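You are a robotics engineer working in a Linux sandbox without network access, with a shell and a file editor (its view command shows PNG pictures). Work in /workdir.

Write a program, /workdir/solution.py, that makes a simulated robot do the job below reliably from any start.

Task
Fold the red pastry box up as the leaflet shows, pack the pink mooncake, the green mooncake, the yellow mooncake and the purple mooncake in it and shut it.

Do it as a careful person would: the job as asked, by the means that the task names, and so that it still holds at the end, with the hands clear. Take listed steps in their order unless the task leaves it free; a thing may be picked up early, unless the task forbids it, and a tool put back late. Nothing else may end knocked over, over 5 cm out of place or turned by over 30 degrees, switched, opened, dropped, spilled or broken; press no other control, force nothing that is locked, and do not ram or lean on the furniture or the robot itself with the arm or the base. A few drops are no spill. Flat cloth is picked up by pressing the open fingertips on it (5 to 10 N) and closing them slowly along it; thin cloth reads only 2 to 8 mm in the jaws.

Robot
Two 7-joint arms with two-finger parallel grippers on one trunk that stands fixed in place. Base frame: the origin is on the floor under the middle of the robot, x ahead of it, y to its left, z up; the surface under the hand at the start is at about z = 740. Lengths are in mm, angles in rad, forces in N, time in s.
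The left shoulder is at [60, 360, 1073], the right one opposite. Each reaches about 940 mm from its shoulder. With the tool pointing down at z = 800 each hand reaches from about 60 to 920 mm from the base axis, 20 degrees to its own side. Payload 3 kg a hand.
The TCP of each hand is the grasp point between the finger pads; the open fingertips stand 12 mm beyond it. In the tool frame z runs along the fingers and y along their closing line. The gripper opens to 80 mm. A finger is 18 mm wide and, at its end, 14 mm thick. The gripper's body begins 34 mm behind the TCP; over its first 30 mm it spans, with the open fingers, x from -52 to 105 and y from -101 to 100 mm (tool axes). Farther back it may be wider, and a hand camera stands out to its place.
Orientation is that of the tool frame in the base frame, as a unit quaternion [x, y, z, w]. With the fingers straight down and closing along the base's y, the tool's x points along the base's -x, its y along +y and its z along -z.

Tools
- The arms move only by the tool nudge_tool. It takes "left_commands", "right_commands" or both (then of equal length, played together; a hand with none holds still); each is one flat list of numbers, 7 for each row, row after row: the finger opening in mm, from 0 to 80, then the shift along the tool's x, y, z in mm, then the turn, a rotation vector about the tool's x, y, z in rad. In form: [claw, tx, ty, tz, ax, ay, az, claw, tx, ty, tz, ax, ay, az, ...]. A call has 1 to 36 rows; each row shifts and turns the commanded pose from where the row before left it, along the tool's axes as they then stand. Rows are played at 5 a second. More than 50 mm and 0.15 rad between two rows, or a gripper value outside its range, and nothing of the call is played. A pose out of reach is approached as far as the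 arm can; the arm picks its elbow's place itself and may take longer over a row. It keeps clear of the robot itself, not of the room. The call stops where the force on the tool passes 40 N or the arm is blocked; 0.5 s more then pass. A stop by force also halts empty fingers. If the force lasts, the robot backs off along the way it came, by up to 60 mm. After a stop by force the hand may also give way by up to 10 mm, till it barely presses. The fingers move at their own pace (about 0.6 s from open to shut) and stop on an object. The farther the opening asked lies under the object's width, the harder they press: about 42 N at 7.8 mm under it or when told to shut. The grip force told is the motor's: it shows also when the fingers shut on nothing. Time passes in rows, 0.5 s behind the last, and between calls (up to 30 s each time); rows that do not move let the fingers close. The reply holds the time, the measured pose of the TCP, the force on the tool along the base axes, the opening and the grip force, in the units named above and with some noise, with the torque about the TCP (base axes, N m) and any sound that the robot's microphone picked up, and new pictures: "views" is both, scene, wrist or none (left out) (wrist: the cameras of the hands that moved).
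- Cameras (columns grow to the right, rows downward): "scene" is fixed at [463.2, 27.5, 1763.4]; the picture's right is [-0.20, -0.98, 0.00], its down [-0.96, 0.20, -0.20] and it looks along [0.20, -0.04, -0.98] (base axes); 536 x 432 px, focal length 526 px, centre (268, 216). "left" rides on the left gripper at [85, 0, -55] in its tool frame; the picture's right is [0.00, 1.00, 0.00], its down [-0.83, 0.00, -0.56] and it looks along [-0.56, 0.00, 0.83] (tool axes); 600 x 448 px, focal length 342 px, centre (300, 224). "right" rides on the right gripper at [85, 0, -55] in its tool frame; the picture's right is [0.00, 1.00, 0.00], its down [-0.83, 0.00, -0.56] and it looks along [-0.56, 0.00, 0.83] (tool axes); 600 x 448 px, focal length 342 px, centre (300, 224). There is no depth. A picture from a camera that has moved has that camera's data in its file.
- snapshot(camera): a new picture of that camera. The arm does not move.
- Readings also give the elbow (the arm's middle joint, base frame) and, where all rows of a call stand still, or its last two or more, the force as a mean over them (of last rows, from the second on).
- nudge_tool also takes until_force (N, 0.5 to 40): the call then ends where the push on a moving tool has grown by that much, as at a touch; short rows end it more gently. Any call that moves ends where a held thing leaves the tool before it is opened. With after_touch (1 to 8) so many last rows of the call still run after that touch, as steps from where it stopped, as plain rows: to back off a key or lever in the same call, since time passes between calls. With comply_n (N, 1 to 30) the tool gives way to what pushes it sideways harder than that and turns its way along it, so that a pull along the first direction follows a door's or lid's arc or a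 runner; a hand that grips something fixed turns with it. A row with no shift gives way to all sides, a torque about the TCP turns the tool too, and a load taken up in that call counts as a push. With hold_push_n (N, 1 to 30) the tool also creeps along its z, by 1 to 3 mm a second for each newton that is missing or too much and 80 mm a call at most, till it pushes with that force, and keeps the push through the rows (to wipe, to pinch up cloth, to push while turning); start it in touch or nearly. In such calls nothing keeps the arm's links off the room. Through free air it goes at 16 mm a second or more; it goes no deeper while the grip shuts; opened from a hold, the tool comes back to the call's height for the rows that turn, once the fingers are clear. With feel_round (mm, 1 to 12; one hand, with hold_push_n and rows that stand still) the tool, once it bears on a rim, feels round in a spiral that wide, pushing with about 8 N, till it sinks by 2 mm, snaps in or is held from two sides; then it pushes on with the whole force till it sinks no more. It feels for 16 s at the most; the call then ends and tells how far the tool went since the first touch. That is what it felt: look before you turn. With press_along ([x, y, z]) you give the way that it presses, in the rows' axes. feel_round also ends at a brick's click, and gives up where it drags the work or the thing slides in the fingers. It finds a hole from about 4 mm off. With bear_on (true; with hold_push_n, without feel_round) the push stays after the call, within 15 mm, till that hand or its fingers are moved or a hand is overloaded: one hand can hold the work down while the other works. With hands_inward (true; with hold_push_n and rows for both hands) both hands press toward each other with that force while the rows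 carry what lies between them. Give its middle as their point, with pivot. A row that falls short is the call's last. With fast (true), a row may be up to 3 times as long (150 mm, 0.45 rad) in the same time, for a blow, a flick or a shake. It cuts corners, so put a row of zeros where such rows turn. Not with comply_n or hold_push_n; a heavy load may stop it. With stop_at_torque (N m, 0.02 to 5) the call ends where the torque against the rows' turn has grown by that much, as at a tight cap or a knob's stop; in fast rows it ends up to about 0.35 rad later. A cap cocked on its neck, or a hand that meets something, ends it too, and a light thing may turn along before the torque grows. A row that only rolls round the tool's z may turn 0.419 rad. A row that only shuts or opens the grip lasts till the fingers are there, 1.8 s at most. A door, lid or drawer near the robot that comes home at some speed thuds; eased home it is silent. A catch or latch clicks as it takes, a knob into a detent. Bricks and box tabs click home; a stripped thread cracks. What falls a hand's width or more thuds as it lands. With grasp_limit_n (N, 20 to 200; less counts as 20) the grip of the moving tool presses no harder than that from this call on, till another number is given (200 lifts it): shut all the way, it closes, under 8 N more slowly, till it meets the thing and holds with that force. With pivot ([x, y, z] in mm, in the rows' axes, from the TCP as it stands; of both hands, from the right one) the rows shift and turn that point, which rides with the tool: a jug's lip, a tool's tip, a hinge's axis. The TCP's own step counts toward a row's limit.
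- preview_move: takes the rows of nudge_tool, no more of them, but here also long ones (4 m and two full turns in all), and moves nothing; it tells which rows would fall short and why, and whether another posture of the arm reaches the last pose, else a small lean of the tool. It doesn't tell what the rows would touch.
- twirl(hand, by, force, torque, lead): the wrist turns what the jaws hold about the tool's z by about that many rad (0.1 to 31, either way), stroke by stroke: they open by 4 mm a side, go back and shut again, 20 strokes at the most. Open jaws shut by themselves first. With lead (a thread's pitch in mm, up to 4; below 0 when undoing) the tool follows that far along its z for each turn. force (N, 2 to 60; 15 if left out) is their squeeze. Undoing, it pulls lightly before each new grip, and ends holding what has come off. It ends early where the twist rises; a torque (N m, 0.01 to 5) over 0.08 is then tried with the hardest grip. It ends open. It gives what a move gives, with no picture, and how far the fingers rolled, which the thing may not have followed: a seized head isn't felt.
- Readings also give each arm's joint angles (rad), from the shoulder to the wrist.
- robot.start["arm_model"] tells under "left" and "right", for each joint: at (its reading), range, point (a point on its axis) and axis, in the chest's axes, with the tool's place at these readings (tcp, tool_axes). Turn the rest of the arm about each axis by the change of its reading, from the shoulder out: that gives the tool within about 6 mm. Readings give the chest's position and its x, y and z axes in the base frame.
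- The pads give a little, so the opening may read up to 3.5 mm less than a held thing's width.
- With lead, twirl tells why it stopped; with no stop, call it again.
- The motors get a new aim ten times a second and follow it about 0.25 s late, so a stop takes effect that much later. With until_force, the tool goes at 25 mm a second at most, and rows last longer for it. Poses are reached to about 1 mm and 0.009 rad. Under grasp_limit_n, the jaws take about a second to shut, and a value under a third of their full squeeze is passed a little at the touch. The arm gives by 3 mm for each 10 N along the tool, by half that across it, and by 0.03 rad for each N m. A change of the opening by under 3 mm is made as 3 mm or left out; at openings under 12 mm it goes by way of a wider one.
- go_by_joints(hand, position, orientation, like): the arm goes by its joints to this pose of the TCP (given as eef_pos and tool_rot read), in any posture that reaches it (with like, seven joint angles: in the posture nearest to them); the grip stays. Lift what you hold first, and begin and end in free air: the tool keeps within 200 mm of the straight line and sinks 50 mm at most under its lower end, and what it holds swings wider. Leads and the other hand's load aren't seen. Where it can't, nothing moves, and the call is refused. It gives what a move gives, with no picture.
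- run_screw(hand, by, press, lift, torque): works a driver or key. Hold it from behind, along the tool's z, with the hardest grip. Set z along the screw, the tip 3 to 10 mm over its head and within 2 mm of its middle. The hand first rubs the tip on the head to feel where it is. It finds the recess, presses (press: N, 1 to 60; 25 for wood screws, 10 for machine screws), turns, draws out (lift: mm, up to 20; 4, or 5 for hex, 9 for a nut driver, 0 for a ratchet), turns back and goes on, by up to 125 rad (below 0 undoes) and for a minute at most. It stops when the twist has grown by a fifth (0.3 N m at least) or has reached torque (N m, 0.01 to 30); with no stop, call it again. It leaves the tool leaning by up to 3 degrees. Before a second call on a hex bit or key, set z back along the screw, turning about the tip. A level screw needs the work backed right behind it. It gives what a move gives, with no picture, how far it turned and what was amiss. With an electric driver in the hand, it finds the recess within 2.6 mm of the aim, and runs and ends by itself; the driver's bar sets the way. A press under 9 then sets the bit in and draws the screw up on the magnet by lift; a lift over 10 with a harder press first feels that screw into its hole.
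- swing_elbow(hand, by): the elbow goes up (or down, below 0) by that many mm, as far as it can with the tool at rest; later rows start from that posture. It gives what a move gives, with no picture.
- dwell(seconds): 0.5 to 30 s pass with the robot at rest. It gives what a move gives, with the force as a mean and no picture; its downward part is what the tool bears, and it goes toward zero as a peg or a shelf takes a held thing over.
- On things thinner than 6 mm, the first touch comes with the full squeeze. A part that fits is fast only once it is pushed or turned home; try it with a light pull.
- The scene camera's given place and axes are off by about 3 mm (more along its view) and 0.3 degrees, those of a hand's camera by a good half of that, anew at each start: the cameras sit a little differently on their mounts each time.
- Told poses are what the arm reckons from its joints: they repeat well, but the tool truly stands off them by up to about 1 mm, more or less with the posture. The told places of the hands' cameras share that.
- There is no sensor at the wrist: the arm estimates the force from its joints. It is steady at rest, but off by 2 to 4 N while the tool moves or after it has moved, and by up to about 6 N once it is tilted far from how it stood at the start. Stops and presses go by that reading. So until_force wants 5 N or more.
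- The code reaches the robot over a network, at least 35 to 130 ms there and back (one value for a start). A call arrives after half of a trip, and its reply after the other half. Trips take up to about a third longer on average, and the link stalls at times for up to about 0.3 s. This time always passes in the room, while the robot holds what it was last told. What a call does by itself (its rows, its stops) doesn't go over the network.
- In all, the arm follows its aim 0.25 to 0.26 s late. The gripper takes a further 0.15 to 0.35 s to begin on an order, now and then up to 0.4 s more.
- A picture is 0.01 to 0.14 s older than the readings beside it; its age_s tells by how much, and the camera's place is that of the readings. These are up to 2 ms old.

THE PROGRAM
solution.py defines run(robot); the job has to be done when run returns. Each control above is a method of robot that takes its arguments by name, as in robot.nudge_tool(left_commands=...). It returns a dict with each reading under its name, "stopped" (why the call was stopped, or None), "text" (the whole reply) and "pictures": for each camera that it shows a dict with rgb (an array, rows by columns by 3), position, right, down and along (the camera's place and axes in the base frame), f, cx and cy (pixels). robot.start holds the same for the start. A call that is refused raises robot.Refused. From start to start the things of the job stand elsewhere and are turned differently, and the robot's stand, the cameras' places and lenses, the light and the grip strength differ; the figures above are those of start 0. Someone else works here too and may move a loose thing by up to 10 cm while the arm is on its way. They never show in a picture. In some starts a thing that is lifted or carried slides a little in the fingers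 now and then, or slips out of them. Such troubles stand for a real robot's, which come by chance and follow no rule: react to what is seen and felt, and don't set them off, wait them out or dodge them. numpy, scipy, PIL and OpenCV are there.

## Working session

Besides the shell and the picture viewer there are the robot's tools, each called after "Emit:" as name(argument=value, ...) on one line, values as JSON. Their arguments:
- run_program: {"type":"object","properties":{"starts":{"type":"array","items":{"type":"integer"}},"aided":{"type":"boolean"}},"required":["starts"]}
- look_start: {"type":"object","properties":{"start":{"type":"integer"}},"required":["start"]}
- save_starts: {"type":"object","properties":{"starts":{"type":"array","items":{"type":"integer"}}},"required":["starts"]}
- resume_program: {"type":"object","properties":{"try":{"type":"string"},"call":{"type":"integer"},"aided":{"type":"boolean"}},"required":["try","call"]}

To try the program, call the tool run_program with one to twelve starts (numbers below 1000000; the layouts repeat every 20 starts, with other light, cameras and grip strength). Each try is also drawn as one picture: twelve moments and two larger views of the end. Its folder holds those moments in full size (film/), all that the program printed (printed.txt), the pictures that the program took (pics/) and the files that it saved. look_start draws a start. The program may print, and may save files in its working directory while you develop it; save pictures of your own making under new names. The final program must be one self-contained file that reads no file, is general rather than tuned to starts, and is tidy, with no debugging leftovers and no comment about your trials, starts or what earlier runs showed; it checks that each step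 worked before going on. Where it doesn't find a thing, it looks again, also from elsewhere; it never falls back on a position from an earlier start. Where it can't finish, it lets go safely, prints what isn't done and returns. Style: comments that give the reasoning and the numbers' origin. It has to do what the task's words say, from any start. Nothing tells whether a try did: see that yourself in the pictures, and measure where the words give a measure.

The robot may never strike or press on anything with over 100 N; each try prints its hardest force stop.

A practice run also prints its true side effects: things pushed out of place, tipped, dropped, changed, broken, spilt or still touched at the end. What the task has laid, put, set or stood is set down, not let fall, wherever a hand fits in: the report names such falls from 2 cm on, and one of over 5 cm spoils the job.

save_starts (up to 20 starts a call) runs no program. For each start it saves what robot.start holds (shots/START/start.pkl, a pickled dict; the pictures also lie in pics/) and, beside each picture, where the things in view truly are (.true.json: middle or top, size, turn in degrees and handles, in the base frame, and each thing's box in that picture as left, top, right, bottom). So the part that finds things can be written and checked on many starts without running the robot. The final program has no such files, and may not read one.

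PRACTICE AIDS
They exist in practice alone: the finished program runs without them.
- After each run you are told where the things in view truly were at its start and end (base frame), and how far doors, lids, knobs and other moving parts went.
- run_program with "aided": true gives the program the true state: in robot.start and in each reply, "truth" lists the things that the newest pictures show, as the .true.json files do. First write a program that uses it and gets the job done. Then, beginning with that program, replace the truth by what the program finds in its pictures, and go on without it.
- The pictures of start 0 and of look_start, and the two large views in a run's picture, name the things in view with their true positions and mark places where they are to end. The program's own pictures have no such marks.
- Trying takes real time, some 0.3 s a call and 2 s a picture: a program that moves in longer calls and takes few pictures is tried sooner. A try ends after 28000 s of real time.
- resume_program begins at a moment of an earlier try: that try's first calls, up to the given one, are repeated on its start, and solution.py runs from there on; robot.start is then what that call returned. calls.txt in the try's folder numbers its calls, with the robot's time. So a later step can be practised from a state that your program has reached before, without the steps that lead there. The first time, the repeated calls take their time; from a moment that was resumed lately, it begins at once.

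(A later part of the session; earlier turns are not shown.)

Emit:
run_program(starts=[130,132,137,120,123,126,133,134], aided=true)

```text
start 130: the program ran to its end; ended at 1009 s after 545 calls; force stops 0; side effects: none; picture: runs/092_start130/film.png
truly, at the start (base frame, mm): red pastry box middle [514.0, 243.0, 750.0], turned 179.0 degrees; pink mooncake middle [430.0, 537.0, 759.0], turned 33.0 degrees; red pastry box inside top [514.0, 241.0, 752.0], turned 179.0 degrees; green mooncake middle [442.0, -214.0, 760.0], turned 21.0 degrees; yellow mooncake middle [674.0, 424.0, 760.0], turned 56.0 degrees; purple mooncake middle [571.0, -209.0, 760.0], turned 93.0 degrees; red pastry box lid flap middle [509.0, -67.0, 750.0], turned to 0.0 degrees (shut 90.0, open 0.0); red pastry box lid middle [511.0, 32.0, 750.0], turned to 0.0 degrees (shut 90.0, open 0.0); red pastry box right lid wing middle [418.0, 30.0, 750.0], turned to 0.0 degrees (shut 90.0, open 0.0); red pastry box inner wall middle [517.0, 410.0, 750.0], turned to 0.0 degrees (shut 90.0, open 0.0); red pastry box wall top middle [517.0, 381.0, 750.0], turned to 0.0 degrees (shut 90.0, open 0.0); red pastry box left lid wing middle [603.0, 27.0, 750.0], turned to 0.0 degrees (shut 90.0, open 0.0); red pastry box front wall middle [516.0, 351.0, 750.0], turned to -0.0 degrees (shut 90.0, open 0.0); red pastry box right front ear middle [413.0, 352.0, 750.0], turned to -0.0 degrees (shut 90.0, open 0.0); red pastry box back wall middle [513.0, 135.0, 750.0], turned to -0.0 degrees (shut 90.0, open 0.0); red pastry box left front ear middle [619.0, 349.0, 750.0], turned to -0.0 degrees (shut 90.0, open 0.0)
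truly, at the end (base frame, mm): red pastry box wall top middle [479.0, 303.0, 804.0], turned to 90.0 degrees (shut 90.0, open 0.0); red pastry box front wall middle [479.0, 306.0, 777.0], turned to 89.5 degrees (shut 90.0, open 0.0); red pastry box inner wall middle [480.0, 299.0, 777.0], turned to 89.2 degrees (shut 90.0, open 0.0); red pastry box lid flap middle [480.0, 294.0, 778.0], turned to 86.4 degrees (shut 90.0, open 0.0); red pastry box lid middle [485.0, 217.0, 802.0], turned to 93.5 degrees (shut 90.0, open 0.0); red pastry box right lid wing middle [413.0, 216.0, 781.0], turned to 91.1 degrees (shut 90.0, open 0.0); red pastry box right side middle [408.0, 219.0, 777.0], turned to 90.2 degrees (shut 90.0, open 0.0); red pastry box left lid wing middle [554.0, 225.0, 781.0], turned to 96.7 degrees (shut 90.0, open 0.0); red pastry box left side middle [560.0, 229.0, 777.0], turned to 91.4 degrees (shut 90.0, open 0.0); red pastry box back wall middle [490.0, 142.0, 777.0], turned to 87.9 degrees (shut 90.0, open 0.0); maple pastry board middle [513.0, 149.0, 744.0], turned -91.0 degrees; pastry box leaflet middle [818.0, 152.0, 873.0], turned -89.0 degrees
truly, parts that move: red pastry box lid flap turns from 90 (shut) to 0 (open) degrees: 0 at the start, -0.1 to 130.7 on the way, 86.4 at the end; red pastry box lid turns from 90 (shut) to 0 (open) degrees: 0 at the start, -8.1 to 93.5 on the way, 93.5 at the end; red pastry box right lid wing turns from 90 (shut) to 0 (open) degrees: 0 at the start, 0 to 163.2 on the way, 91.1 at the end; red pastry box inner wall turns from 90 (shut) to 0 (open) degrees: 0 at the start, 0 to 109.6 on the way, 89.2 at the end; red pastry box wall top turns from 90 (shut) to 0 (open) degrees: 0 at the start, -0.1 to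 97.7 on the way, 90 at the end; red pastry box left lid wing turns from 90 (shut) to 0 (open) degrees: 0 at the start, 0 to 165.3 on the way, 96.7 at the end; red pastry box front wall turns from 90 (shut) to 0 (open) degrees: -0 at the start, -1.4 to 90.6 on the way, 89.5 at the end; red pastry box right front ear turns from 90 (shut) to 0 (open) degrees: -0 at the start, -51.7 to 142.8 on the way, 89.6 at the end

start 132: the program ran to its end; ended at 938 s after 542 calls; force stops 0; side effects: none; picture: runs/092_start132/film.png
truly, at the start (base frame, mm): red pastry box middle [480.0, 186.0, 750.0], turned 180.0 degrees; pink mooncake middle [455.0, 484.0, 757.0], turned -133.0 degrees; red pastry box inside top [480.0, 184.0, 752.0], turned 180.0 degrees; green mooncake middle [387.0, -182.0, 760.0], turned 68.0 degrees; yellow mooncake middle [649.0, 396.0, 758.0], turned 156.0 degrees; purple mooncake middle [635.0, 1.0, 760.0], turned 177.0 degrees; red pastry box inner wall middle [481.0, 354.0, 750.0], turned to 0.0 degrees (shut 90.0, open 0.0); red pastry box wall top middle [481.0, 324.0, 750.0], turned to -0.0 degrees (shut 90.0, open 0.0); red pastry box front wall middle [480.0, 294.0, 750.0], turned to -0.0 degrees (shut 90.0, open 0.0); red pastry box left front ear middle [583.0, 293.0, 750.0], turned to -0.0 degrees (shut 90.0, open 0.0); red pastry box right front ear middle [377.0, 294.0, 750.0], turned to -0.0 degrees (shut 90.0, open 0.0); red pastry box right lid wing middle [386.0, -28.0, 750.0], turned to 0.0 degrees (shut 90.0, open 0.0); red pastry box lid middle [478.0, -25.0, 750.0], turned to 0.0 degrees (shut 90.0, open 0.0); red pastry box lid flap middle [477.0, -123.0, 750.0], turned to 0.0 degrees (shut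 90.0, open 0.0); red pastry box left side middle [583.0, 185.0, 750.0], turned to -0.0 degrees (shut 90.0, open 0.0); red pastry box right back ear middle [376.0, 79.0, 750.0], turned to 0.0 degrees (shut 90.0, open 0.0)
truly, at the end (base frame, mm): red pastry box inside top [492.0, 155.0, 752.0], turned -180.0 degrees; red pastry box wall top middle [491.0, 236.0, 804.0], turned to 90.0 degrees (shut 90.0, open 0.0); red pastry box front wall middle [491.0, 239.0, 777.0], turned to 89.5 degrees (shut 90.0, open 0.0); red pastry box inner wall middle [491.0, 232.0, 777.0], turned to 89.3 degrees (shut 90.0, open 0.0); red pastry box lid flap middle [492.0, 227.0, 775.0], turned to 85.3 degrees (shut 90.0, open 0.0); red pastry box lid middle [492.0, 150.0, 800.0], turned to 94.5 degrees (shut 90.0, open 0.0); red pastry box right lid wing middle [420.0, 152.0, 780.0], turned to 90.5 degrees (shut 90.0, open 0.0); red pastry box right side middle [415.0, 157.0, 777.0], turned to 90.1 degrees (shut 90.0, open 0.0); red pastry box left lid wing middle [561.0, 153.0, 780.0], turned to 97.1 degrees (shut 90.0, open 0.0); red pastry box left side middle [568.0, 157.0, 777.0], turned to 91.2 degrees (shut 90.0, open 0.0); red pastry box back wall middle [492.0, 75.0, 777.0], turned to 87.9 degrees (shut 90.0, open 0.0); maple pastry board middle [480.0, 92.0, 744.0], turned -90.0 degrees; pastry box leaflet middle [852.0, 158.0, 873.0], turned -97.0 degrees
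truly, parts that move: red pastry box inner wall turns from 90 (shut) to 0 (open) degrees: 0 at the start, 0 to 109.4 on the way, 89.3 at the end; red pastry box wall top turns from 90 (shut) to 0 (open) degrees: -0 at the start, -0 to 90 on the way, 90 at the end; red pastry box front wall turns from 90 (shut) to 0 (open) degrees: -0 at the start, -0.4 to 90.7 on the way, 89.5 at the end; red pastry box left front ear turns from 90 (shut) to 0 (open) degrees: -0 at the start, -17.1 to 144.4 on the way, 89.6 at the end; red pastry box right front ear turns from 90 (shut) to 0 (open) degrees: -0 at the start, -50.7 to 144.2 on the way, 89.6 at the end; red pastry box right lid wing turns from 90 (shut) to 0 (open) degrees: 0 at the start, 0 to 163.4 on the way, 90.5 at the end; red pastry box lid turns from 90 (shut) to 0 (open) degrees: 0 at the start, -8 to 94.5 on the way, 94.5 at the end; red pastry box lid flap turns from 90 (shut) to 0 (open) degrees: 0 at the start, -0.1 to 129.9 on the way, 85.3 at the end

start 137: the program ran to its end; ended at 927 s after 545 calls; force stops 0; side effects: none; picture: runs/092_start137/film.png
truly, at the start (base frame, mm): red pastry box middle [500.0, -10.0, 750.0], turned -178.0 degrees; pink mooncake middle [438.0, 289.0, 757.0], turned 159.0 degrees; red pastry box inside top [500.0, -12.0, 752.0], turned -178.0 degrees; green mooncake middle [460.0, -394.0, 760.0], turned 86.0 degrees; yellow mooncake middle [627.0, 223.0, 760.0], turned -49.0 degrees; purple mooncake middle [647.0, -348.0, 760.0], turned -125.0 degrees; red pastry box lid flap middle [511.0, -319.0, 750.0], turned to 0.0 degrees (shut 90.0, open 0.0); red pastry box lid middle [507.0, -221.0, 750.0], turned to 0.0 degrees (shut 90.0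, open 0.0); red pastry box left lid wing middle [600.0, -221.0, 750.0], turned to 0.0 degrees (shut 90.0, open 0.0); red pastry box right lid wing middle [415.0, -228.0, 750.0], turned to 0.0 degrees (shut 90.0, open 0.0); red pastry box back wall middle [504.0, -118.0, 750.0], turned to -0.0 degrees (shut 90.0, open 0.0); red pastry box left back ear middle [607.0, -114.0, 750.0], turned to 0.0 degrees (shut 90.0, open 0.0); maple pastry board middle [503.0, -104.0, 744.0], turned -88.0 degrees; red pastry box left front ear middle [599.0, 101.0, 750.0], turned to -0.0 degrees (shut 90.0, open 0.0); red pastry box right back ear middle [401.0, -121.0, 750.0], turned to 0.0 degrees (shut 90.0, open 0.0); red pastry box inner wall middle [494.0, 157.0, 750.0], turned to 0.0 degrees (shut 90.0, open 0.0)
truly, at the end (base frame, mm): red pastry box wall top middle [471.0, 109.0, 803.0], turned to 90.6 degrees (shut 90.0, open 0.0); red pastry box front wall middle [471.0, 112.0, 777.0], turned to 89.5 degrees (shut 90.0, open 0.0); red pastry box inner wall middle [472.0, 105.0, 777.0], turned to 88.6 degrees (shut 90.0, open 0.0); red pastry box lid flap middle [472.0, 101.0, 778.0], turned to 86.2 degrees (shut 90.0, open 0.0); red pastry box lid middle [481.0, 24.0, 801.0], turned to 93.6 degrees (shut 90.0, open 0.0); red pastry box right lid wing middle [409.0, 18.0, 781.0], turned to 89.9 degrees (shut 90.0, open 0.0); red pastry box right side middle [405.0, 22.0, 777.0], turned to 90.6 degrees (shut 90.0, open 0.0); red pastry box left lid wing middle [551.0, 35.0, 781.0], turned to 94.5 degrees (shut 90.0, open 0.0); red pastry box left side middle [556.0, 40.0, 777.0], turned to 91.4 degrees (shut 90.0, open 0.0); red pastry box back wall middle [490.0, -51.0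, 777.0], turned to 87.9 degrees (shut 90.0, open 0.0); maple pastry board middle [503.0, -104.0, 744.0], turned -88.0 degrees; pastry box leaflet middle [824.0, -129.0, 873.0], turned -97.0 degrees
truly, parts that move: red pastry box lid flap turns from 90 (shut) to 0 (open) degrees: 0 at the start, -0.1 to 128.5 on the way, 86.2 at the end; red pastry box lid turns from 90 (shut) to 0 (open) degrees: 0 at the start, -8.4 to 93.6 on the way, 93.6 at the end; red pastry box left lid wing turns from 90 (shut) to 0 (open) degrees: 0 at the start, 0 to 161.8 on the way, 94.5 at the end; red pastry box right lid wing turns from 90 (shut) to 0 (open) degrees: 0 at the start, 0 to 164 on the way, 89.9 at the end; red pastry box back wall turns from 90 (shut) to 0 (open) degrees: -0 at the start, -3.4 to 90.6 on the way, 87.9 at the end; red pastry box left back ear turns from 90 (shut) to 0 (open) degrees: 0 at the start, -37.1 to 161.9 on the way, 92.2 at the end; red pastry box left front ear turns from 90 (shut) to 0 (open) degrees: -0 at the start, -36.7 to 144.3 on the way, 89.6 at the end; red pastry box right back ear turns from 90 (shut) to 0 (open) degrees: 0 at the start, -60.5 to 160.3 on the way, 91.7 at the end

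start 120: the program ran to its end; ended at 1073 s after 598 calls; force stops 0; side effects: none; picture: runs/092_start120/film.png
truly, at the start (base frame, mm): red pastry box middle [637.0, -46.0, 750.0], turned -17.0 degrees; pink mooncake middle [537.0, 374.0, 760.0], turned -48.0 degrees; red pastry box inside top [637.0, -44.0, 752.0], turned -17.0 degrees; green mooncake middle [658.0, -292.0, 760.0], turned 19.0 degrees; yellow mooncake middle [760.0, 357.0, 760.0], turned -165.0 degrees; purple mooncake middle [766.0, -270.0, 760.0], turned 64.0 degrees; red pastry box inner wall middle [588.0, -206.0, 750.0], turned to 0.0 degrees (shut 90.0, open 0.0); red pastry box wall top middle [597.0, -178.0, 750.0], turned to -0.0 degrees (shut 90.0, open 0.0); red pastry box front wall middle [605.0, -149.0, 750.0], turned to -0.0 degrees (shut 90.0, open 0.0); red pastry box left front ear middle [507.0, -119.0, 750.0], turned to -0.0 degrees (shut 90.0, open 0.0); red pastry box right front ear middle [704.0, -178.0, 750.0], turned to -0.0 degrees (shut 90.0, open 0.0); red pastry box left lid wing middle [610.0, 187.0, 750.0], turned to 0.0 degrees (shut 90.0, open 0.0); red pastry box lid middle [698.0, 157.0, 750.0], turned to 0.0 degrees (shut 90.0, open 0.0); red pastry box lid flap middle [726.0, 251.0, 750.0], turned to 0.0 degrees (shut 90.0, open 0.0); red pastry box left back ear middle [569.0, 87.0, 750.0], turned to 0.0 degrees (shut 90.0, open 0.0); red pastry box left side middle [538.0, -16.0, 750.0], turned to -0.0 degrees (shut 90.0, open 0.0)
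truly, at the end (base frame, mm): red pastry box wall top middle [583.0, -199.0, 804.0], turned to 89.4 degrees (shut 90.0, open 0.0); red pastry box front wall middle [583.0, -202.0, 777.0], turned to 89.5 degrees (shut 90.0, open 0.0); red pastry box inner wall middle [583.0, -195.0, 777.0], turned to 89.9 degrees (shut 90.0, open 0.0); red pastry box lid flap middle [582.0, -191.0, 777.0], turned to 86.0 degrees (shut 90.0, open 0.0); red pastry box lid middle [580.0, -114.0, 801.0], turned to 93.8 degrees (shut 90.0, open 0.0); red pastry box left lid wing middle [508.0, -119.0, 781.0], turned to 89.9 degrees (shut 90.0, open 0.0); red pastry box left side middle [504.0, -123.0, 777.0], turned to 90.2 degrees (shut 90.0, open 0.0); red pastry box right lid wing middle [650.0, -114.0, 781.0], turned to 94.0 degrees (shut 90.0, open 0.0); red pastry box right side middle [656.0, -118.0, 777.0], turned to 91.3 degrees (shut 90.0, open 0.0); red pastry box back wall middle [577.0, -38.0, 777.0], turned to 88.0 degrees (shut 90.0, open 0.0); maple pastry board middle [653.0, 8.0, 744.0], turned -88.0 degrees; pastry box leaflet middle [975.0, 51.0, 873.0], turned -96.0 degrees
truly, parts that move: red pastry box inner wall turns from 90 (shut) to 0 (open) degrees: 0 at the start, 0 to 110.1 on the way, 89.9 at the end; red pastry box wall top turns from 90 (shut) to 0 (open) degrees: -0 at the start, -0.1 to 97.4 on the way, 89.4 at the end; red pastry box front wall turns from 90 (shut) to 0 (open) degrees: -0 at the start, -0.3 to 90.7 on the way, 89.5 at the end; red pastry box left front ear turns from 90 (shut) to 0 (open) degrees: -0 at the start, -42.1 to 143.4 on the way, 89.6 at the end; red pastry box right front ear turns from 90 (shut) to 0 (open) degrees: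 -0 at the start, -10.1 to 144.2 on the way, 89.6 at the end; red pastry box left lid wing turns from 90 (shut) to 0 (open) degrees: 0 at the start, 0 to 158.7 on the way, 89.9 at the end; red pastry box lid turns from 90 (shut) to 0 (open) degrees: 0 at the start, -11.3 to 93.8 on the way, 93.8 at the end; red pastry box lid flap turns from 90 (shut) to 0 (open) degrees: 0 at the start, -0.1 to 131.5 on the way, 86 at the end
the front wall: the jaws did not get hold of the card

start 123: the program ran to its end; ended at 912 s after 532 calls; force stops 0; side effects: none; picture: runs/092_start123/film.png
truly, at the start (base frame, mm): red pastry box middle [587.0, 116.0, 750.0], turned 180.0 degrees; pink mooncake middle [513.0, 362.0, 760.0], turned 149.0 degrees; red pastry box inside top [587.0, 114.0, 752.0], turned 180.0 degrees; green mooncake middle [546.0, -371.0, 757.0], turned -61.0 degrees; yellow mooncake middle [737.0, 293.0, 760.0], turned -5.0 degrees; purple mooncake middle [748.0, -278.0, 759.0], turned -95.0 degrees; red pastry box inner wall middle [588.0, 283.0, 750.0], turned to 0.0 degrees (shut 90.0, open 0.0); red pastry box wall top middle [588.0, 254.0, 750.0], turned to 0.0 degrees (shut 90.0, open 0.0); red pastry box right lid wing middle [493.0, -98.0, 750.0], turned to 0.0 degrees (shut 90.0, open 0.0); red pastry box front wall middle [587.0, 224.0, 750.0], turned to -0.0 degrees (shut 90.0, open 0.0); red pastry box lid middle [585.0, -95.0, 750.0], turned to 0.0 degrees (shut 90.0, open 0.0); red pastry box lid flap middle [585.0, -194.0, 750.0], turned to 0.0 degrees (shut 90.0, open 0.0); red pastry box right front ear middle [484.0, 224.0, 750.0], turned to -0.0 degrees (shut 90.0, open 0.0); red pastry box left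 front ear middle [690.0, 223.0, 750.0], turned to -0.0 degrees (shut 90.0, open 0.0); red pastry box right back ear middle [483.0, 9.0, 750.0], turned to 0.0 degrees (shut 90.0, open 0.0); red pastry box back wall middle [586.0, 8.0, 750.0], turned to -0.0 degrees (shut 90.0, open 0.0)
truly, at the end (base frame, mm): red pastry box wall top middle [578.0, 200.0, 804.0], turned to 90.1 degrees (shut 90.0, open 0.0); red pastry box front wall middle [578.0, 204.0, 777.0], turned to 89.5 degrees (shut 90.0, open 0.0); red pastry box inner wall middle [578.0, 197.0, 777.0], turned to 89.2 degrees (shut 90.0, open 0.0); red pastry box lid flap middle [578.0, 192.0, 778.0], turned to 86.1 degrees (shut 90.0, open 0.0); red pastry box lid middle [577.0, 115.0, 802.0], turned to 93.7 degrees (shut 90.0, open 0.0); red pastry box right lid wing middle [505.0, 118.0, 781.0], turned to 90.2 degrees (shut 90.0, open 0.0); red pastry box right side middle [501.0, 122.0, 777.0], turned to 90.8 degrees (shut 90.0, open 0.0); red pastry box left lid wing middle [647.0, 117.0, 781.0], turned to 96.2 degrees (shut 90.0, open 0.0); red pastry box left side middle [653.0, 122.0, 777.0], turned to 91.4 degrees (shut 90.0, open 0.0); red pastry box back wall middle [577.0, 39.0, 777.0], turned to 87.7 degrees (shut 90.0, open 0.0); maple pastry board middle [587.0, 22.0, 744.0], turned -90.0 degrees; pastry box leaflet middle [934.0, -58.0, 873.0], turned -80.0 degrees
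truly, parts that move: red pastry box inner wall turns from 90 (shut) to 0 (open) degrees: 0 at the start, 0 to 108.9 on the way, 89.2 at the end; red pastry box wall top turns from 90 (shut) to 0 (open) degrees: 0 at the start, 0 to 90.1 on the way, 90.1 at the end; red pastry box right lid wing turns from 90 (shut) to 0 (open) degrees: 0 at the start, 0 to 159.3 on the way, 90.2 at the end; red pastry box front wall turns from 90 (shut) to 0 (open) degrees: -0 at the start, -1.8 to 90.7 on the way, 89.5 at the end; red pastry box lid turns from 90 (shut) to 0 (open) degrees: 0 at the start, -4.4 to 93.7 on the way, 93.7 at the end; red pastry box lid flap turns from 90 (shut) to 0 (open) degrees: 0 at the start, -0.1 to 128.7 on the way, 86.1 at the end; red pastry box right front ear turns from 90 (shut) to 0 (open) degrees: -0 at the start, -47.3 to 144.1 on the way, 89.6 at the end; red pastry box left front ear turns from 90 (shut) to 0 (open) degrees: -0 at the start, -10.2 to 144 on the way, 89.6 at the end

start 126: the program ran to its end; ended at 1097 s after 653 calls; force stops 1, the hardest at 40 N; side effects: pastry box flap is still touched; picture: runs/092_start126/film.png
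truly, at the start (base frame, mm): red pastry box middle [691.0, -56.0, 750.0], turned 7.0 degrees; pink mooncake middle [630.0, 320.0, 760.0], turned 18.0 degrees; red pastry box inside top [690.0, -54.0, 752.0], turned 7.0 degrees; green mooncake middle [654.0, -318.0, 760.0], turned -150.0 degrees; yellow mooncake middle [797.0, 311.0, 760.0], turned -126.0 degrees; purple mooncake middle [778.0, -303.0, 760.0], turned -68.0 degrees; red pastry box left lid wing middle [572.0, 145.0, 750.0], turned to 0.0 degrees (shut 90.0, open 0.0); red pastry box left back ear middle [575.0, 38.0, 750.0], turned to 0.0 degrees (shut 90.0, open 0.0); red pastry box left front ear middle [602.0, -176.0, 750.0], turned to -0.0 degrees (shut 90.0, open 0.0); red pastry box lid middle [664.0, 154.0, 750.0], turned to 0.0 degrees (shut 90.0, open 0.0); red pastry box lid flap middle [652.0, 251.0, 750.0], turned to 0.0 degrees (shut 90.0, open 0.0); red pastry box back wall middle [677.0, 51.0, 750.0], turned to -0.0 degrees (shut 90.0, open 0.0); red pastry box left side middle [588.0, -69.0, 750.0], turned to -0.0 degrees (shut 90.0, open 0.0); maple pastry board middle [670.0, 10.0, 744.0], turned -91.0 degrees; red pastry box wall top middle [708.0, -193.0, 750.0], turned to -0.0 degrees (shut 90.0, open 0.0); red pastry box inner wall middle [712.0, -222.0, 750.0], turned to 0.0 degrees (shut 90.0, open 0.0)
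truly, at the end (base frame, mm): red pastry box middle [607.0, -127.0, 750.0], turned -12.0 degrees; pink mooncake middle [640.0, -107.0, 763.0], turned 10.0 degrees; red pastry box inside top [607.0, -126.0, 752.0], turned -12.0 degrees; green mooncake middle [629.0, -160.0, 763.0], turned -167.0 degrees; yellow mooncake middle [588.0, -95.0, 763.0], turned -134.0 degrees; purple mooncake middle [575.0, -149.0, 763.0], turned -86.0 degrees; red pastry box lid flap middle [661.0, 122.0, 872.0], turned to 76.7 degrees (shut 90.0, open 0.0); red pastry box wall top middle [590.0, -204.0, 804.0], turned to 89.8 degrees (shut 90.0, open 0.0); red pastry box lid middle [648.0, 63.0, 814.0], turned to 0.9 degrees (shut 90.0, open 0.0); red pastry box front wall middle [589.0, -207.0, 777.0], turned to 89.5 degrees (shut 90.0, open 0.0); red pastry box inner wall middle [590.0, -200.0, 777.0], turned to 89.5 degrees (shut 90.0, open 0.0); red pastry box right front ear middle [636.0, -214.0, 777.0], turned to 89.6 degrees (shut 90.0, open 0.0); red pastry box left lid wing middle [577.0, 71.0, 833.0], turned to 90.3 degrees (shut 90.0, open 0.0); red pastry box left front ear middle [543.0, -194.0, 777.0], turned to 89.6 degrees (shut 90.0, open 0.0); red pastry box right lid wing middle [715.0, 41.0, 833.0], turned to 96.1 degrees (shut 90.0, open 0.0); red pastry box right side middle [681.0, -144.0, 777.0], turned to 90.2 degrees (shut 90.0, open 0.0)
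truly, parts that move: red pastry box left lid wing turns from 90 (shut) to 0 (open) degrees: 0 at the start, 0 to 165.4 on the way, 90.3 at the end; red pastry box left back ear turns from 90 (shut) to 0 (open) degrees: 0 at the start, -47.4 to 159.9 on the way, 93 at the end; red pastry box left front ear turns from 90 (shut) to 0 (open) degrees: -0 at the start, -47.1 to 143.3 on the way, 89.6 at the end; red pastry box lid turns from 90 (shut) to 0 (open) degrees: 0 at the start, -10.5 to 0.9 on the way, 0.9 at the end; red pastry box lid flap turns from 90 (shut) to 0 (open) degrees: 0 at the start, -0.1 to 132.4 on the way, 76.7 at the end; red pastry box back wall turns from 90 (shut) to 0 (open) degrees: -0 at the start, -2.4 to 59.6 on the way, 15.9 at the end; red pastry box left side turns from 90 (shut) to 0 (open) degrees: -0 at the start, -0 to 153.8 on the way, 89.6 at the end; red pastry box wall top turns from 90 (shut) to 0 (open) degrees: -0 at the start, -0.1 to 97.9 on the way, 89.8 at the end
shutting the lid: stopped in row 1 (right hand): the force on the tool passed its limit at 40 N (the readings are from after the stop); the commanded pose is now the measured one
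shutting the lid: the lid's end was not felt
shutting the lid: the lid's end was not felt
shutting the lid: the lid's end was not felt

start 133: the program ran to its end; ended at 994 s after 589 calls; force stops 0; side effects: none; picture: runs/092_start133/film.png
truly, at the start (base frame, mm): red pastry box middle [511.0, 96.0, 750.0], turned 169.0 degrees; pink mooncake middle [395.0, 320.0, 760.0], turned -162.0 degrees; red pastry box inside top [511.0, 95.0, 752.0], turned 169.0 degrees; green mooncake middle [409.0, -340.0, 760.0], turned 13.0 degrees; yellow mooncake middle [662.0, 328.0, 757.0], turned -18.0 degrees; purple mooncake middle [638.0, -425.0, 760.0], turned -75.0 degrees; red pastry box wall top middle [538.0, 232.0, 750.0], turned to 0.0 degrees (shut 90.0, open 0.0); red pastry box inner wall middle [544.0, 261.0, 750.0], turned to 0.0 degrees (shut 90.0, open 0.0); red pastry box front wall middle [532.0, 202.0, 750.0], turned to -0.0 degrees (shut 90.0, open 0.0); red pastry box left front ear middle [633.0, 181.0, 750.0], turned to -0.0 degrees (shut 90.0, open 0.0); red pastry box right front ear middle [431.0, 222.0, 750.0], turned to -0.0 degrees (shut 90.0, open 0.0); red pastry box left side middle [612.0, 76.0, 750.0], turned to -0.0 degrees (shut 90.0, open 0.0); red pastry box right side middle [410.0, 117.0, 750.0], turned to -0.0 degrees (shut 90.0, open 0.0); red pastry box left lid wing middle [559.0, -132.0, 750.0], turned to 0.0 degrees (shut 90.0, open 0.0); red pastry box lid flap middle [450.0, -207.0, 750.0], turned to 0.0 degrees (shut 90.0, open 0.0); red pastry box lid middle [469.0, -111.0, 750.0], turned to 0.0 degrees (shut 90.0, open 0.0)
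truly, at the end (base frame, mm): red pastry box middle [485.0, 89.0, 750.0], turned -177.0 degrees; red pastry box wall top middle [482.0, 168.0, 804.0], turned to 89.1 degrees (shut 90.0, open 0.0); red pastry box front wall middle [482.0, 171.0, 777.0], turned to 89.5 degrees (shut 90.0, open 0.0); red pastry box inner wall middle [482.0, 164.0, 777.0], turned to 90.2 degrees (shut 90.0, open 0.0); red pastry box lid flap middle [482.0, 159.0, 775.0], turned to 85.2 degrees (shut 90.0, open 0.0); red pastry box lid middle [486.0, 82.0, 800.0], turned to 94.6 degrees (shut 90.0, open 0.0); red pastry box right lid wing middle [414.0, 81.0, 780.0], turned to 90.1 degrees (shut 90.0, open 0.0); red pastry box right side middle [409.0, 86.0, 777.0], turned to 90.4 degrees (shut 90.0, open 0.0); red pastry box left lid wing middle [556.0, 88.0, 780.0], turned to 94.1 degrees (shut 90.0, open 0.0); red pastry box left side middle [561.0, 92.0, 777.0], turned to 91.3 degrees (shut 90.0, open 0.0); maple pastry board middle [503.0, -51.0, 744.0], turned -88.0 degrees; red pastry box back wall middle [489.0, 7.0, 777.0], turned to 87.8 degrees (shut 90.0, open 0.0); pastry box leaflet middle [845.0, -65.0, 873.0], turned -77.0 degrees
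truly, parts that move: red pastry box wall top turns from 90 (shut) to 0 (open) degrees: 0 at the start, 0 to 97.9 on the way, 89.1 at the end; red pastry box inner wall turns from 90 (shut) to 0 (open) degrees: 0 at the start, 0 to 109.3 on the way, 90.2 at the end; red pastry box front wall turns from 90 (shut) to 0 (open) degrees: -0 at the start, -3 to 90.7 on the way, 89.5 at the end; red pastry box left front ear turns from 90 (shut) to 0 (open) degrees: -0 at the start, -12.5 to 143.6 on the way, 89.6 at the end; red pastry box right front ear turns from 90 (shut) to 0 (open) degrees: -0 at the start, -55.5 to 143.6 on the way, 89.6 at the end; red pastry box left side turns from 90 (shut) to 0 (open) degrees: -0 at the start, -0 to 150.1 on the way, 91.3 at the end; red pastry box right side turns from 90 (shut) to 0 (open) degrees: -0 at the start, -0 to 156.2 on the way, 90.4 at the end; red pastry box left lid wing turns from 90 (shut) to 0 (open) degrees: 0 at the start, 0 to 161.3 on the way, 94.1 at the end
packing the green mooncake: the green mooncake has moved

start 134: the program ran to its end; ended at 1076 s after 623 calls; force stops 0; side effects: none; picture: runs/092_start134/film.png
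truly, at the start (base frame, mm): red pastry box middle [562.0, 101.0, 750.0], turned 175.0 degrees; pink mooncake middle [486.0, 382.0, 760.0], turned -46.0 degrees; red pastry box inside top [562.0, 100.0, 752.0], turned 175.0 degrees; green mooncake middle [548.0, -315.0, 760.0], turned -94.0 degrees; yellow mooncake middle [709.0, 347.0, 760.0], turned -29.0 degrees; purple mooncake middle [720.0, -279.0, 760.0], turned -105.0 degrees; red pastry box lid flap middle [533.0, -207.0, 750.0], turned to 0.0 degrees (shut 90.0, open 0.0); red pastry box right front ear middle [469.0, 218.0, 750.0], turned to -0.0 degrees (shut 90.0, open 0.0); red pastry box lid middle [542.0, -109.0, 750.0], turned to 0.0 degrees (shut 90.0, open 0.0); red pastry box wall top middle [575.0, 239.0, 750.0], turned to -0.0 degrees (shut 90.0, open 0.0); red pastry box inner wall middle [578.0, 268.0, 750.0], turned to 0.0 degrees (shut 90.0, open 0.0); red pastry box front wall middle [572.0, 209.0, 750.0], turned to -0.0 degrees (shut 90.0, open 0.0); red pastry box left lid wing middle [634.0, -121.0, 750.0], turned to 0.0 degrees (shut 90.0, open 0.0); red pastry box right lid wing middle [450.0, -104.0, 750.0], turned to 0.0 degrees (shut 90.0, open 0.0); red pastry box right side middle [459.0, 111.0, 750.0], turned to -0.0 degrees (shut 90.0, open 0.0); red pastry box left front ear middle [675.0, 199.0, 750.0], turned to -0.0 degrees (shut 90.0, open 0.0)
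truly, at the end (base frame, mm): red pastry box middle [568.0, 165.0, 750.0], turned -178.0 degrees; red pastry box wall top middle [566.0, 243.0, 804.0], turned to 89.3 degrees (shut 90.0, open 0.0); red pastry box front wall middle [566.0, 246.0, 777.0], turned to 89.5 degrees (shut 90.0, open 0.0); red pastry box inner wall middle [566.0, 239.0, 777.0], turned to 89.9 degrees (shut 90.0, open 0.0); red pastry box lid flap middle [567.0, 235.0, 776.0], turned to 85.8 degrees (shut 90.0, open 0.0); red pastry box lid middle [569.0, 158.0, 801.0], turned to 94.0 degrees (shut 90.0, open 0.0); red pastry box right lid wing middle [497.0, 158.0, 780.0], turned to 90.2 degrees (shut 90.0, open 0.0); red pastry box right side middle [492.0, 162.0, 777.0], turned to 90.4 degrees (shut 90.0, open 0.0); red pastry box left lid wing middle [639.0, 162.0, 780.0], turned to 94.0 degrees (shut 90.0, open 0.0); red pastry box left side middle [644.0, 167.0, 777.0], turned to 91.4 degrees (shut 90.0, open 0.0); maple pastry board middle [591.0, 20.0, 744.0], turned -89.0 degrees; red pastry box back wall middle [571.0, 82.0, 777.0], turned to 88.0 degrees (shut 90.0, open 0.0); pastry box leaflet middle [920.0, 23.0, 873.0], turned -86.0 degrees
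truly, parts that move: red pastry box lid flap turns from 90 (shut) to 0 (open) degrees: 0 at the start, -0.1 to 128.4 on the way, 85.8 at the end; red pastry box right front ear turns from 90 (shut) to 0 (open) degrees: -0 at the start, -53.6 to 143.9 on the way, 89.6 at the end; red pastry box lid turns from 90 (shut) to 0 (open) degrees: 0 at the start, -7.1 to 94 on the way, 94 at the end; red pastry box wall top turns from 90 (shut) to 0 (open) degrees: -0 at the start, -0 to 97.9 on the way, 89.3 at the end; red pastry box inner wall turns from 90 (shut) to 0 (open) degrees: 0 at the start, 0 to 109.8 on the way, 89.9 at the end; red pastry box front wall turns from 90 (shut) to 0 (open) degrees: -0 at the start, -1.5 to 90.6 on the way, 89.5 at the end; red pastry box left lid wing turns from 90 (shut) to 0 (open) degrees: 0 at the start, 0 to 160.8 on the way, 94 at the end; red pastry box right lid wing turns from 90 (shut) to 0 (open) degrees: 0 at the start, 0 to 162 on the way, 90.2 at the end
```

```bash
cd /workdir; W=170 ./st 092_start126 15 30 | tail -22;  W=170 ./st 092_start126 16 34; echo; W=140 ./st 092_start120 5 | grep -B7 -A12 PRINT
```

```text
/workdir/runs/092_start126
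STEP 15 the back wall call 543
544 travel<overview:634 t958 l e1,-1,1 F0,0,0 r e-1,2,0 F-2,0,0 | 
FIT moved 1.2 err 1.6,-2.2,0.1 back wall 0(0)
547 travel<back_wall:634 t964 l e0,-1,0 F0,0,1 r e-1,0,0 F-2,2,-2 | 
548 pinch<back_wall:656 t966 r e-1,1,0 F-1,2,-2 w3.0/23.9 | 
549 back_wall:1412 t968 r e-1,0,6 F-4,1,16 w3.0/23.7 | 
550 pinch<back_wall:656 t970 l e0,-1,0 F-3,-2,1 w3.0/24.1 (r e-1,0,6 F-3,0,15 | lW=90
551 back_wall:1414 t973 l e1,0,0 F0,2,-7 w3.0/24.1 (r e1,1,6 F-2,3,14 | LID=-10 BW=60 box=606,-127,751,347,t0 pi=640,-106,764,t0 ye=587,-94,764,t0 pu=574,-148,764,t0
552 dwell<back_wall:561 t977 (r e1,0,6 F-2,2,15 | gr=628,-160,764,t0
553 back_wall:1416 t978 l e1,-1,0 F0,0,0 (r e1,0,6 F-3,2,15 | LID=-2 BW=16
554 back_wall:1417 t979 l e0,0,0 F0,-2,0 (r e1,0,6 F-2,2,14 | 
555 travel<back_wall:634 t981 l e1,-1,1 F1,-1,-2 (r e0,0,6 F-3,2,15 | 
556 unpinch<back_wall:664 t982 r e-1,0,0 F-2,3,-1 w3.0/23.6 | 
557 unpinch<back_wall:665 t983 r e-1,0,0 F-2,3,-2 | 
558 unpinch<back_wall:666 t985 r e-2,1,0 F-1,3,-2 | 
559 travel<overview:634 t989 l e1,0,0 F0,-1,-2 r e-1,1,0 F-2,0,0 | 
FIT moved 3.0 err 1.3,-2.6,0.3 back wall 16(16)
/workdir/runs/092_start126
STEP 16 shutting the lid call 561
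562 travel<pin:634 t994 l e1,-1,0 F-1,-1,-1 r e-1,1,0 F-2,3,0 | 
563 hold<pin:644 t995 r e-1,1,-1 F-2,1,0 | 
564 hold<pin:647 t996 r e0,1,5 F-2,4,10 | 
565 hold<pin:649 t997 r e1,0,9 F-4,2,22 | 
FIT moved 2.3 err 2.0,-0.5,0.2 
567 travel<raise_lid:634 t999 l e1,-1,0 F-2,1,0 (r e1,0,9 F-3,2,22 | 
568 travel<raise_lid:634 t1002 l e1,0,0 F-1,-1,-2 (r e1,0,9 F-2,2,22 | 
569 raise_lid<shut:1431 t1002 l e0,-2,0 F-2,0,-1 (r e1,0,9 F-2,2,22 | 
570 raise_lid<shut:1431 t1003 l e1,-1,0 F-2,0,0 (r e1,0,9 F-2,2,22 | 
571 raise_lid<shut:1431 t1004 l e1,-1,0 F-3,0,0 (r e1,0,9 F-2,2,21 | 
572 raise_lid<shut:1431 t1005 l e0,-2,0 F-2,0,1 (r e1,0,9 F-2,2,22 | 
573 raise_lid<shut:1431 t1006 l e0,-1,0 F-2,1,0 (r e1,0,9 F-2,2,22 | 
574 raise_lid<shut:1431 t1006 l e0,-1,1 F-2,1,1 (r e1,0,9 F-2,2,22 | 
575 raise_lid<shut:1431 t1007 l e1,-1,1 F-2,2,0 (r e1,0,9 F-2,2,22 | 
576 raise_lid<shut:1431 t1008 l e1,0,0 F-3,2,0 stopped in row 1 (right hand)=the force on the tool passed its limit at 40 N (the readings are from after the stop)| FL=77
PRINT shutting the lid: stopped in row 1 (right hand): the force on the tool passed its limit at 40 N (the readings are from after the stop); the commanded pose is now th
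577 let_go:1509 t1010 l e1,-1,0 F-2,1,-1 | 
578 let_go:1510 t1012 l e1,0,-1 F-3,1,0 | 
579 let_go:1509 t1013 r e-1,1,-1 F0,2,-1 | 
580 let_go:1510 t1015 r e-1,1,-1 F-2,4,-4 | 
581 travel<pin:634 t1017 l e1,-1,1 F-1,-1,-1 r e-1,1,0 F-2,3,0 | 
582 hold<pin:644 t1018 r e0,1,1 F-1,2,-2 | 
583 hold<pin:647 t1019 r e0,2,5 F-4,3,8 | 
584 hold<pin:649 t1020 r e2,1,10 F-2,3,20 | 
FIT moved 0.5 err 2.1,-1.0,1.5 
586 travel<raise_lid:634 t1022 l e1,0,0 F-2,1,1 (r e2,1,10 F-1,2,21 | 
587 travel<raise_lid:634 t1025 l e1,-1,0 F-3,2,-1 (r e2,1,10 F-1,2,21 | 
588 raise_lid<shut:1431 t1025 l e1,-1,0 F-3,2,0 (r e2,1,10 F-1,2,21 | 
589 raise_lid<shut:1431 t1026 l e1,-1,0 F-2,2,0 (r e2,1,10 F-1,2,21 | 
590 raise_lid<shut:1431 t1027 l e1,0,0 F-2,2,0 (r e2,1,10 F-1,2,21 | 
591 raise_lid<shut:1431 t1028 l e1,-1,0 F-2,1,0 (r e2,1,10 F-1,2,21 | 
592 raise_lid<shut:1431 t1029 l e1,-1,0 F-2,1,0 (r e2,1,10 F-1,2,21 | 
593 raise_lid<shut:1431 t1029 l e1,-2,1 F-2,2,-1 (r e2,1,10 F-1,2,21 | 

147 pinch<front_wall:656 t330 (l e1,0,4 F1,2,8 r e-1,1,1 F0,2,2 w18.8/17.9 | WT=82
148 pinch<front_wall:656 t331 (l e1,0,4 F1,2,8 r e-1,0,1 F0,2,2 w18.6/17.7 | IW=86
149 pinch<front_wall:656 t332 (l e1,0,4 F1,2,8 r e-1,0,1 F0,2,2 w18.3/16.7 | 
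150 pinch<front_wall:656 t334 (l e1,0,4 F1,2,8 r e-1,0,1 F0,1,2 w18.3/16.9 | IW=88 WT=79
151 pinch<front_wall:656 t335 (l e1,0,4 F1,2,8 r e-1,0,1 F0,1,2 w18.0/16.5 | 
152 pinch<front_wall:656 t336 (l e1,0,4 F1,2,8 r e-1,0,1 F0,1,2 w17.7/15.6 | 
153 pinch<front_wall:656 t338 (l e1,0,4 F1,2,8 r e-1,0,2 F0,-1,2 w16.2/15.9 | IW=95 WT=74
PRINT the front wall: the jaws did not get hold of the card
154 let_go:1509 t340 l e0,0,0 F0,1,0 | IW=109 WT=71 box=609,-55,751,2,t0
155 let_go:1510 t342 l e0,0,1 F0,2,-3 | 
156 let_go:1509 t344 r e0,0,1 F0,-1,-1 | box=607,-56,751,2,t0
157 let_go:1510 t346 r e0,-1,0 F-1,-1,-1 | 
158 travel<overview:634 t350 l e1,0,0 F0,-2,-1 r e-1,0,0 F-1,0,-2 | 
FIT moved 1.8 err 0.1,-1.4,0.2 
PLAN None lack 0.0 []
161 travel<front_wall:634 t357 l e1,2,-1 F-1,0,-1 r e0,-1,0 F0,-1,0 | 
162 pinch<front_wall:656 t359 l e0,0,0 F0,0,0 w2.9/19.1 | 
163 front_wall:1113 t360 l e1,1,4 F-1,4,6 w2.9/18.9 | 
FIT moved 1.6 err 0.8,0.5,0.1 front wall 128(90) wall top 20(70)
165 travel<front_wall:634 t365 r e0,0,0 F0,0,0 | box=608,-58,750,2,t0
```

```bash
cd /workdir && for d in runs/092*; do echo $d; awk '/^STEP/{if(s)print s; s=""; p=($2>=11&&$2<=14); if(p)s=substr($5,1,2)":"} p&&/^[0-9]+ (grip_softly|pick|travel)<(pack|pick):/{ if(match($0,/ w[0-9.]+\/[0-9.]+/)) {t=($2~/travel/)?"T":($2~/^pick/)?"L":""; s=s" "t substr($0,RSTART+2,RLENGTH-2)} } END{if(s)print s}' $d/log.txt | tr '\n' '|'; echo; done | cut -c1-420
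```

```text
runs/092_start120
pi: 46.4/0.6 46.1/1.3 42.9/16.5 45.5/1.0 45.5/0.6 L45.5/1.0 T45.5/1.4|gr: 46.4/0.7 44.1/18.3 45.8/1.6 45.8/2.3 L45.8/1.6 T45.8/0.9|ye: 46.4/0.9 45.5/3.5 45.5/3.5 L45.5/3.5 T45.5/3.7|pu: 46.1/0.9 44.9/3.3 44.9/3.1 L44.9/3.3 T44.9/3.1|
runs/092_start123
pi: 46.4/1.0 46.1/1.7 46.1/1.8 L46.1/2.2 T46.1/1.6|gr: 46.4/0.9 46.1/1.4 46.1/1.8 L46.1/2.4 T46.1/1.3|ye: 46.4/1.1 45.2/4.5 45.2/4.5 L45.2/4.7 T45.2/4.7|pu: 46.1/1.5 44.9/4.8 44.9/4.8 L44.9/4.7 T44.9/5.0|
runs/092_start126
pi: 46.5/1.3 45.5/3.9 45.5/5.0 L45.5/4.3 T45.5/4.5|gr: 46.5/1.5 45.5/3.8 45.5/4.2 L45.5/3.5 T45.5/3.7|ye: 46.0/1.2 43.8/19.4 46.5/0.9 46.5/1.1 L46.5/1.1 T46.5/1.5|pu: 46.2/1.4 44.5/19.0 46.0/1.9 46.0/1.3 L46.0/2.0 T46.0/1.6|
runs/092_start130
pi: 46.2/1.7 45.6/1.5 45.6/1.4 L45.6/1.1 T45.6/1.2|gr: 46.1/1.1 44.5/4.4 44.5/3.3 L44.5/4.0 T44.5/3.9|ye: 46.1/1.4 44.9/4.0 44.8/4.0 L44.8/4.5 T44.8/4.2|pu: 45.6/1.4 45.3/2.0 45.3/1.7 L45.3/1.3 T45.3/1.4|
runs/092_start132
pi: 47.0/0.9 46.4/1.7 46.4/1.0 L46.4/0.8 T46.4/1.8|gr: 46.1/1.0 45.4/1.0 44.5/5.6 44.5/5.0 L44.5/5.2 T44.5/4.8|ye: 46.7/0.7 46.4/1.5 45.1/4.9 45.1/4.6 L45.1/4.8 T45.1/5.2|pu: 46.4/0.9 46.1/2.0 46.1/2.1 L46.1/2.2 T46.1/1.3|
runs/092_start133
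pi: 46.2/1.2 44.8/6.2 44.8/5.6 L44.8/5.5 T44.8/6.0|gr: 46.2/0.8 45.1/5.5 45.1/6.0 L45.1/5.7 T45.1/6.2|ye: 47.0/0.8 46.2/1.8 45.1/5.2 45.1/5.9 L45.1/5.5 T45.1/5.4|pu: 46.2/0.8 45.9/1.7 44.4/6.0 44.4/6.1 L44.4/5.5 T44.4/5.6|
runs/092_start134
pi: 46.8/0.9 46.1/1.1 45.6/1.6 45.6/2.2 L45.6/2.5 T45.6/1.9|gr: 46.3/1.0 45.4/0.8 45.6/1.1 45.1/2.0 45.1/1.6 L45.1/1.5 T45.1/1.3|ye: 46.9/0.6 46.3/1.2 45.1/4.3 45.1/4.4 L45.1/4.0 T45.1/4.1|pu: 46.4/1.2 45.8/0.6 45.9/0.8 45.3/1.4 45.3/1.1 L45.3/1.7 T45.3/1.5|
runs/092_start137
pi: 46.8/0.7 45.8/1.3 44.6/4.9 44.6/4.9 L44.6/5.1 T44.6/4.9|gr: 46.8/0.8 46.8/0.7 46.3/2.1 46.3/1.7 L46.3/0.9 T46.3/1.7|ye: 46.1/1.9 46.1/1.7 L46.1/1.8 T46.1/1.7|pu: 46.3/1.3 46.6/0.8 L46.6/1.1|
```

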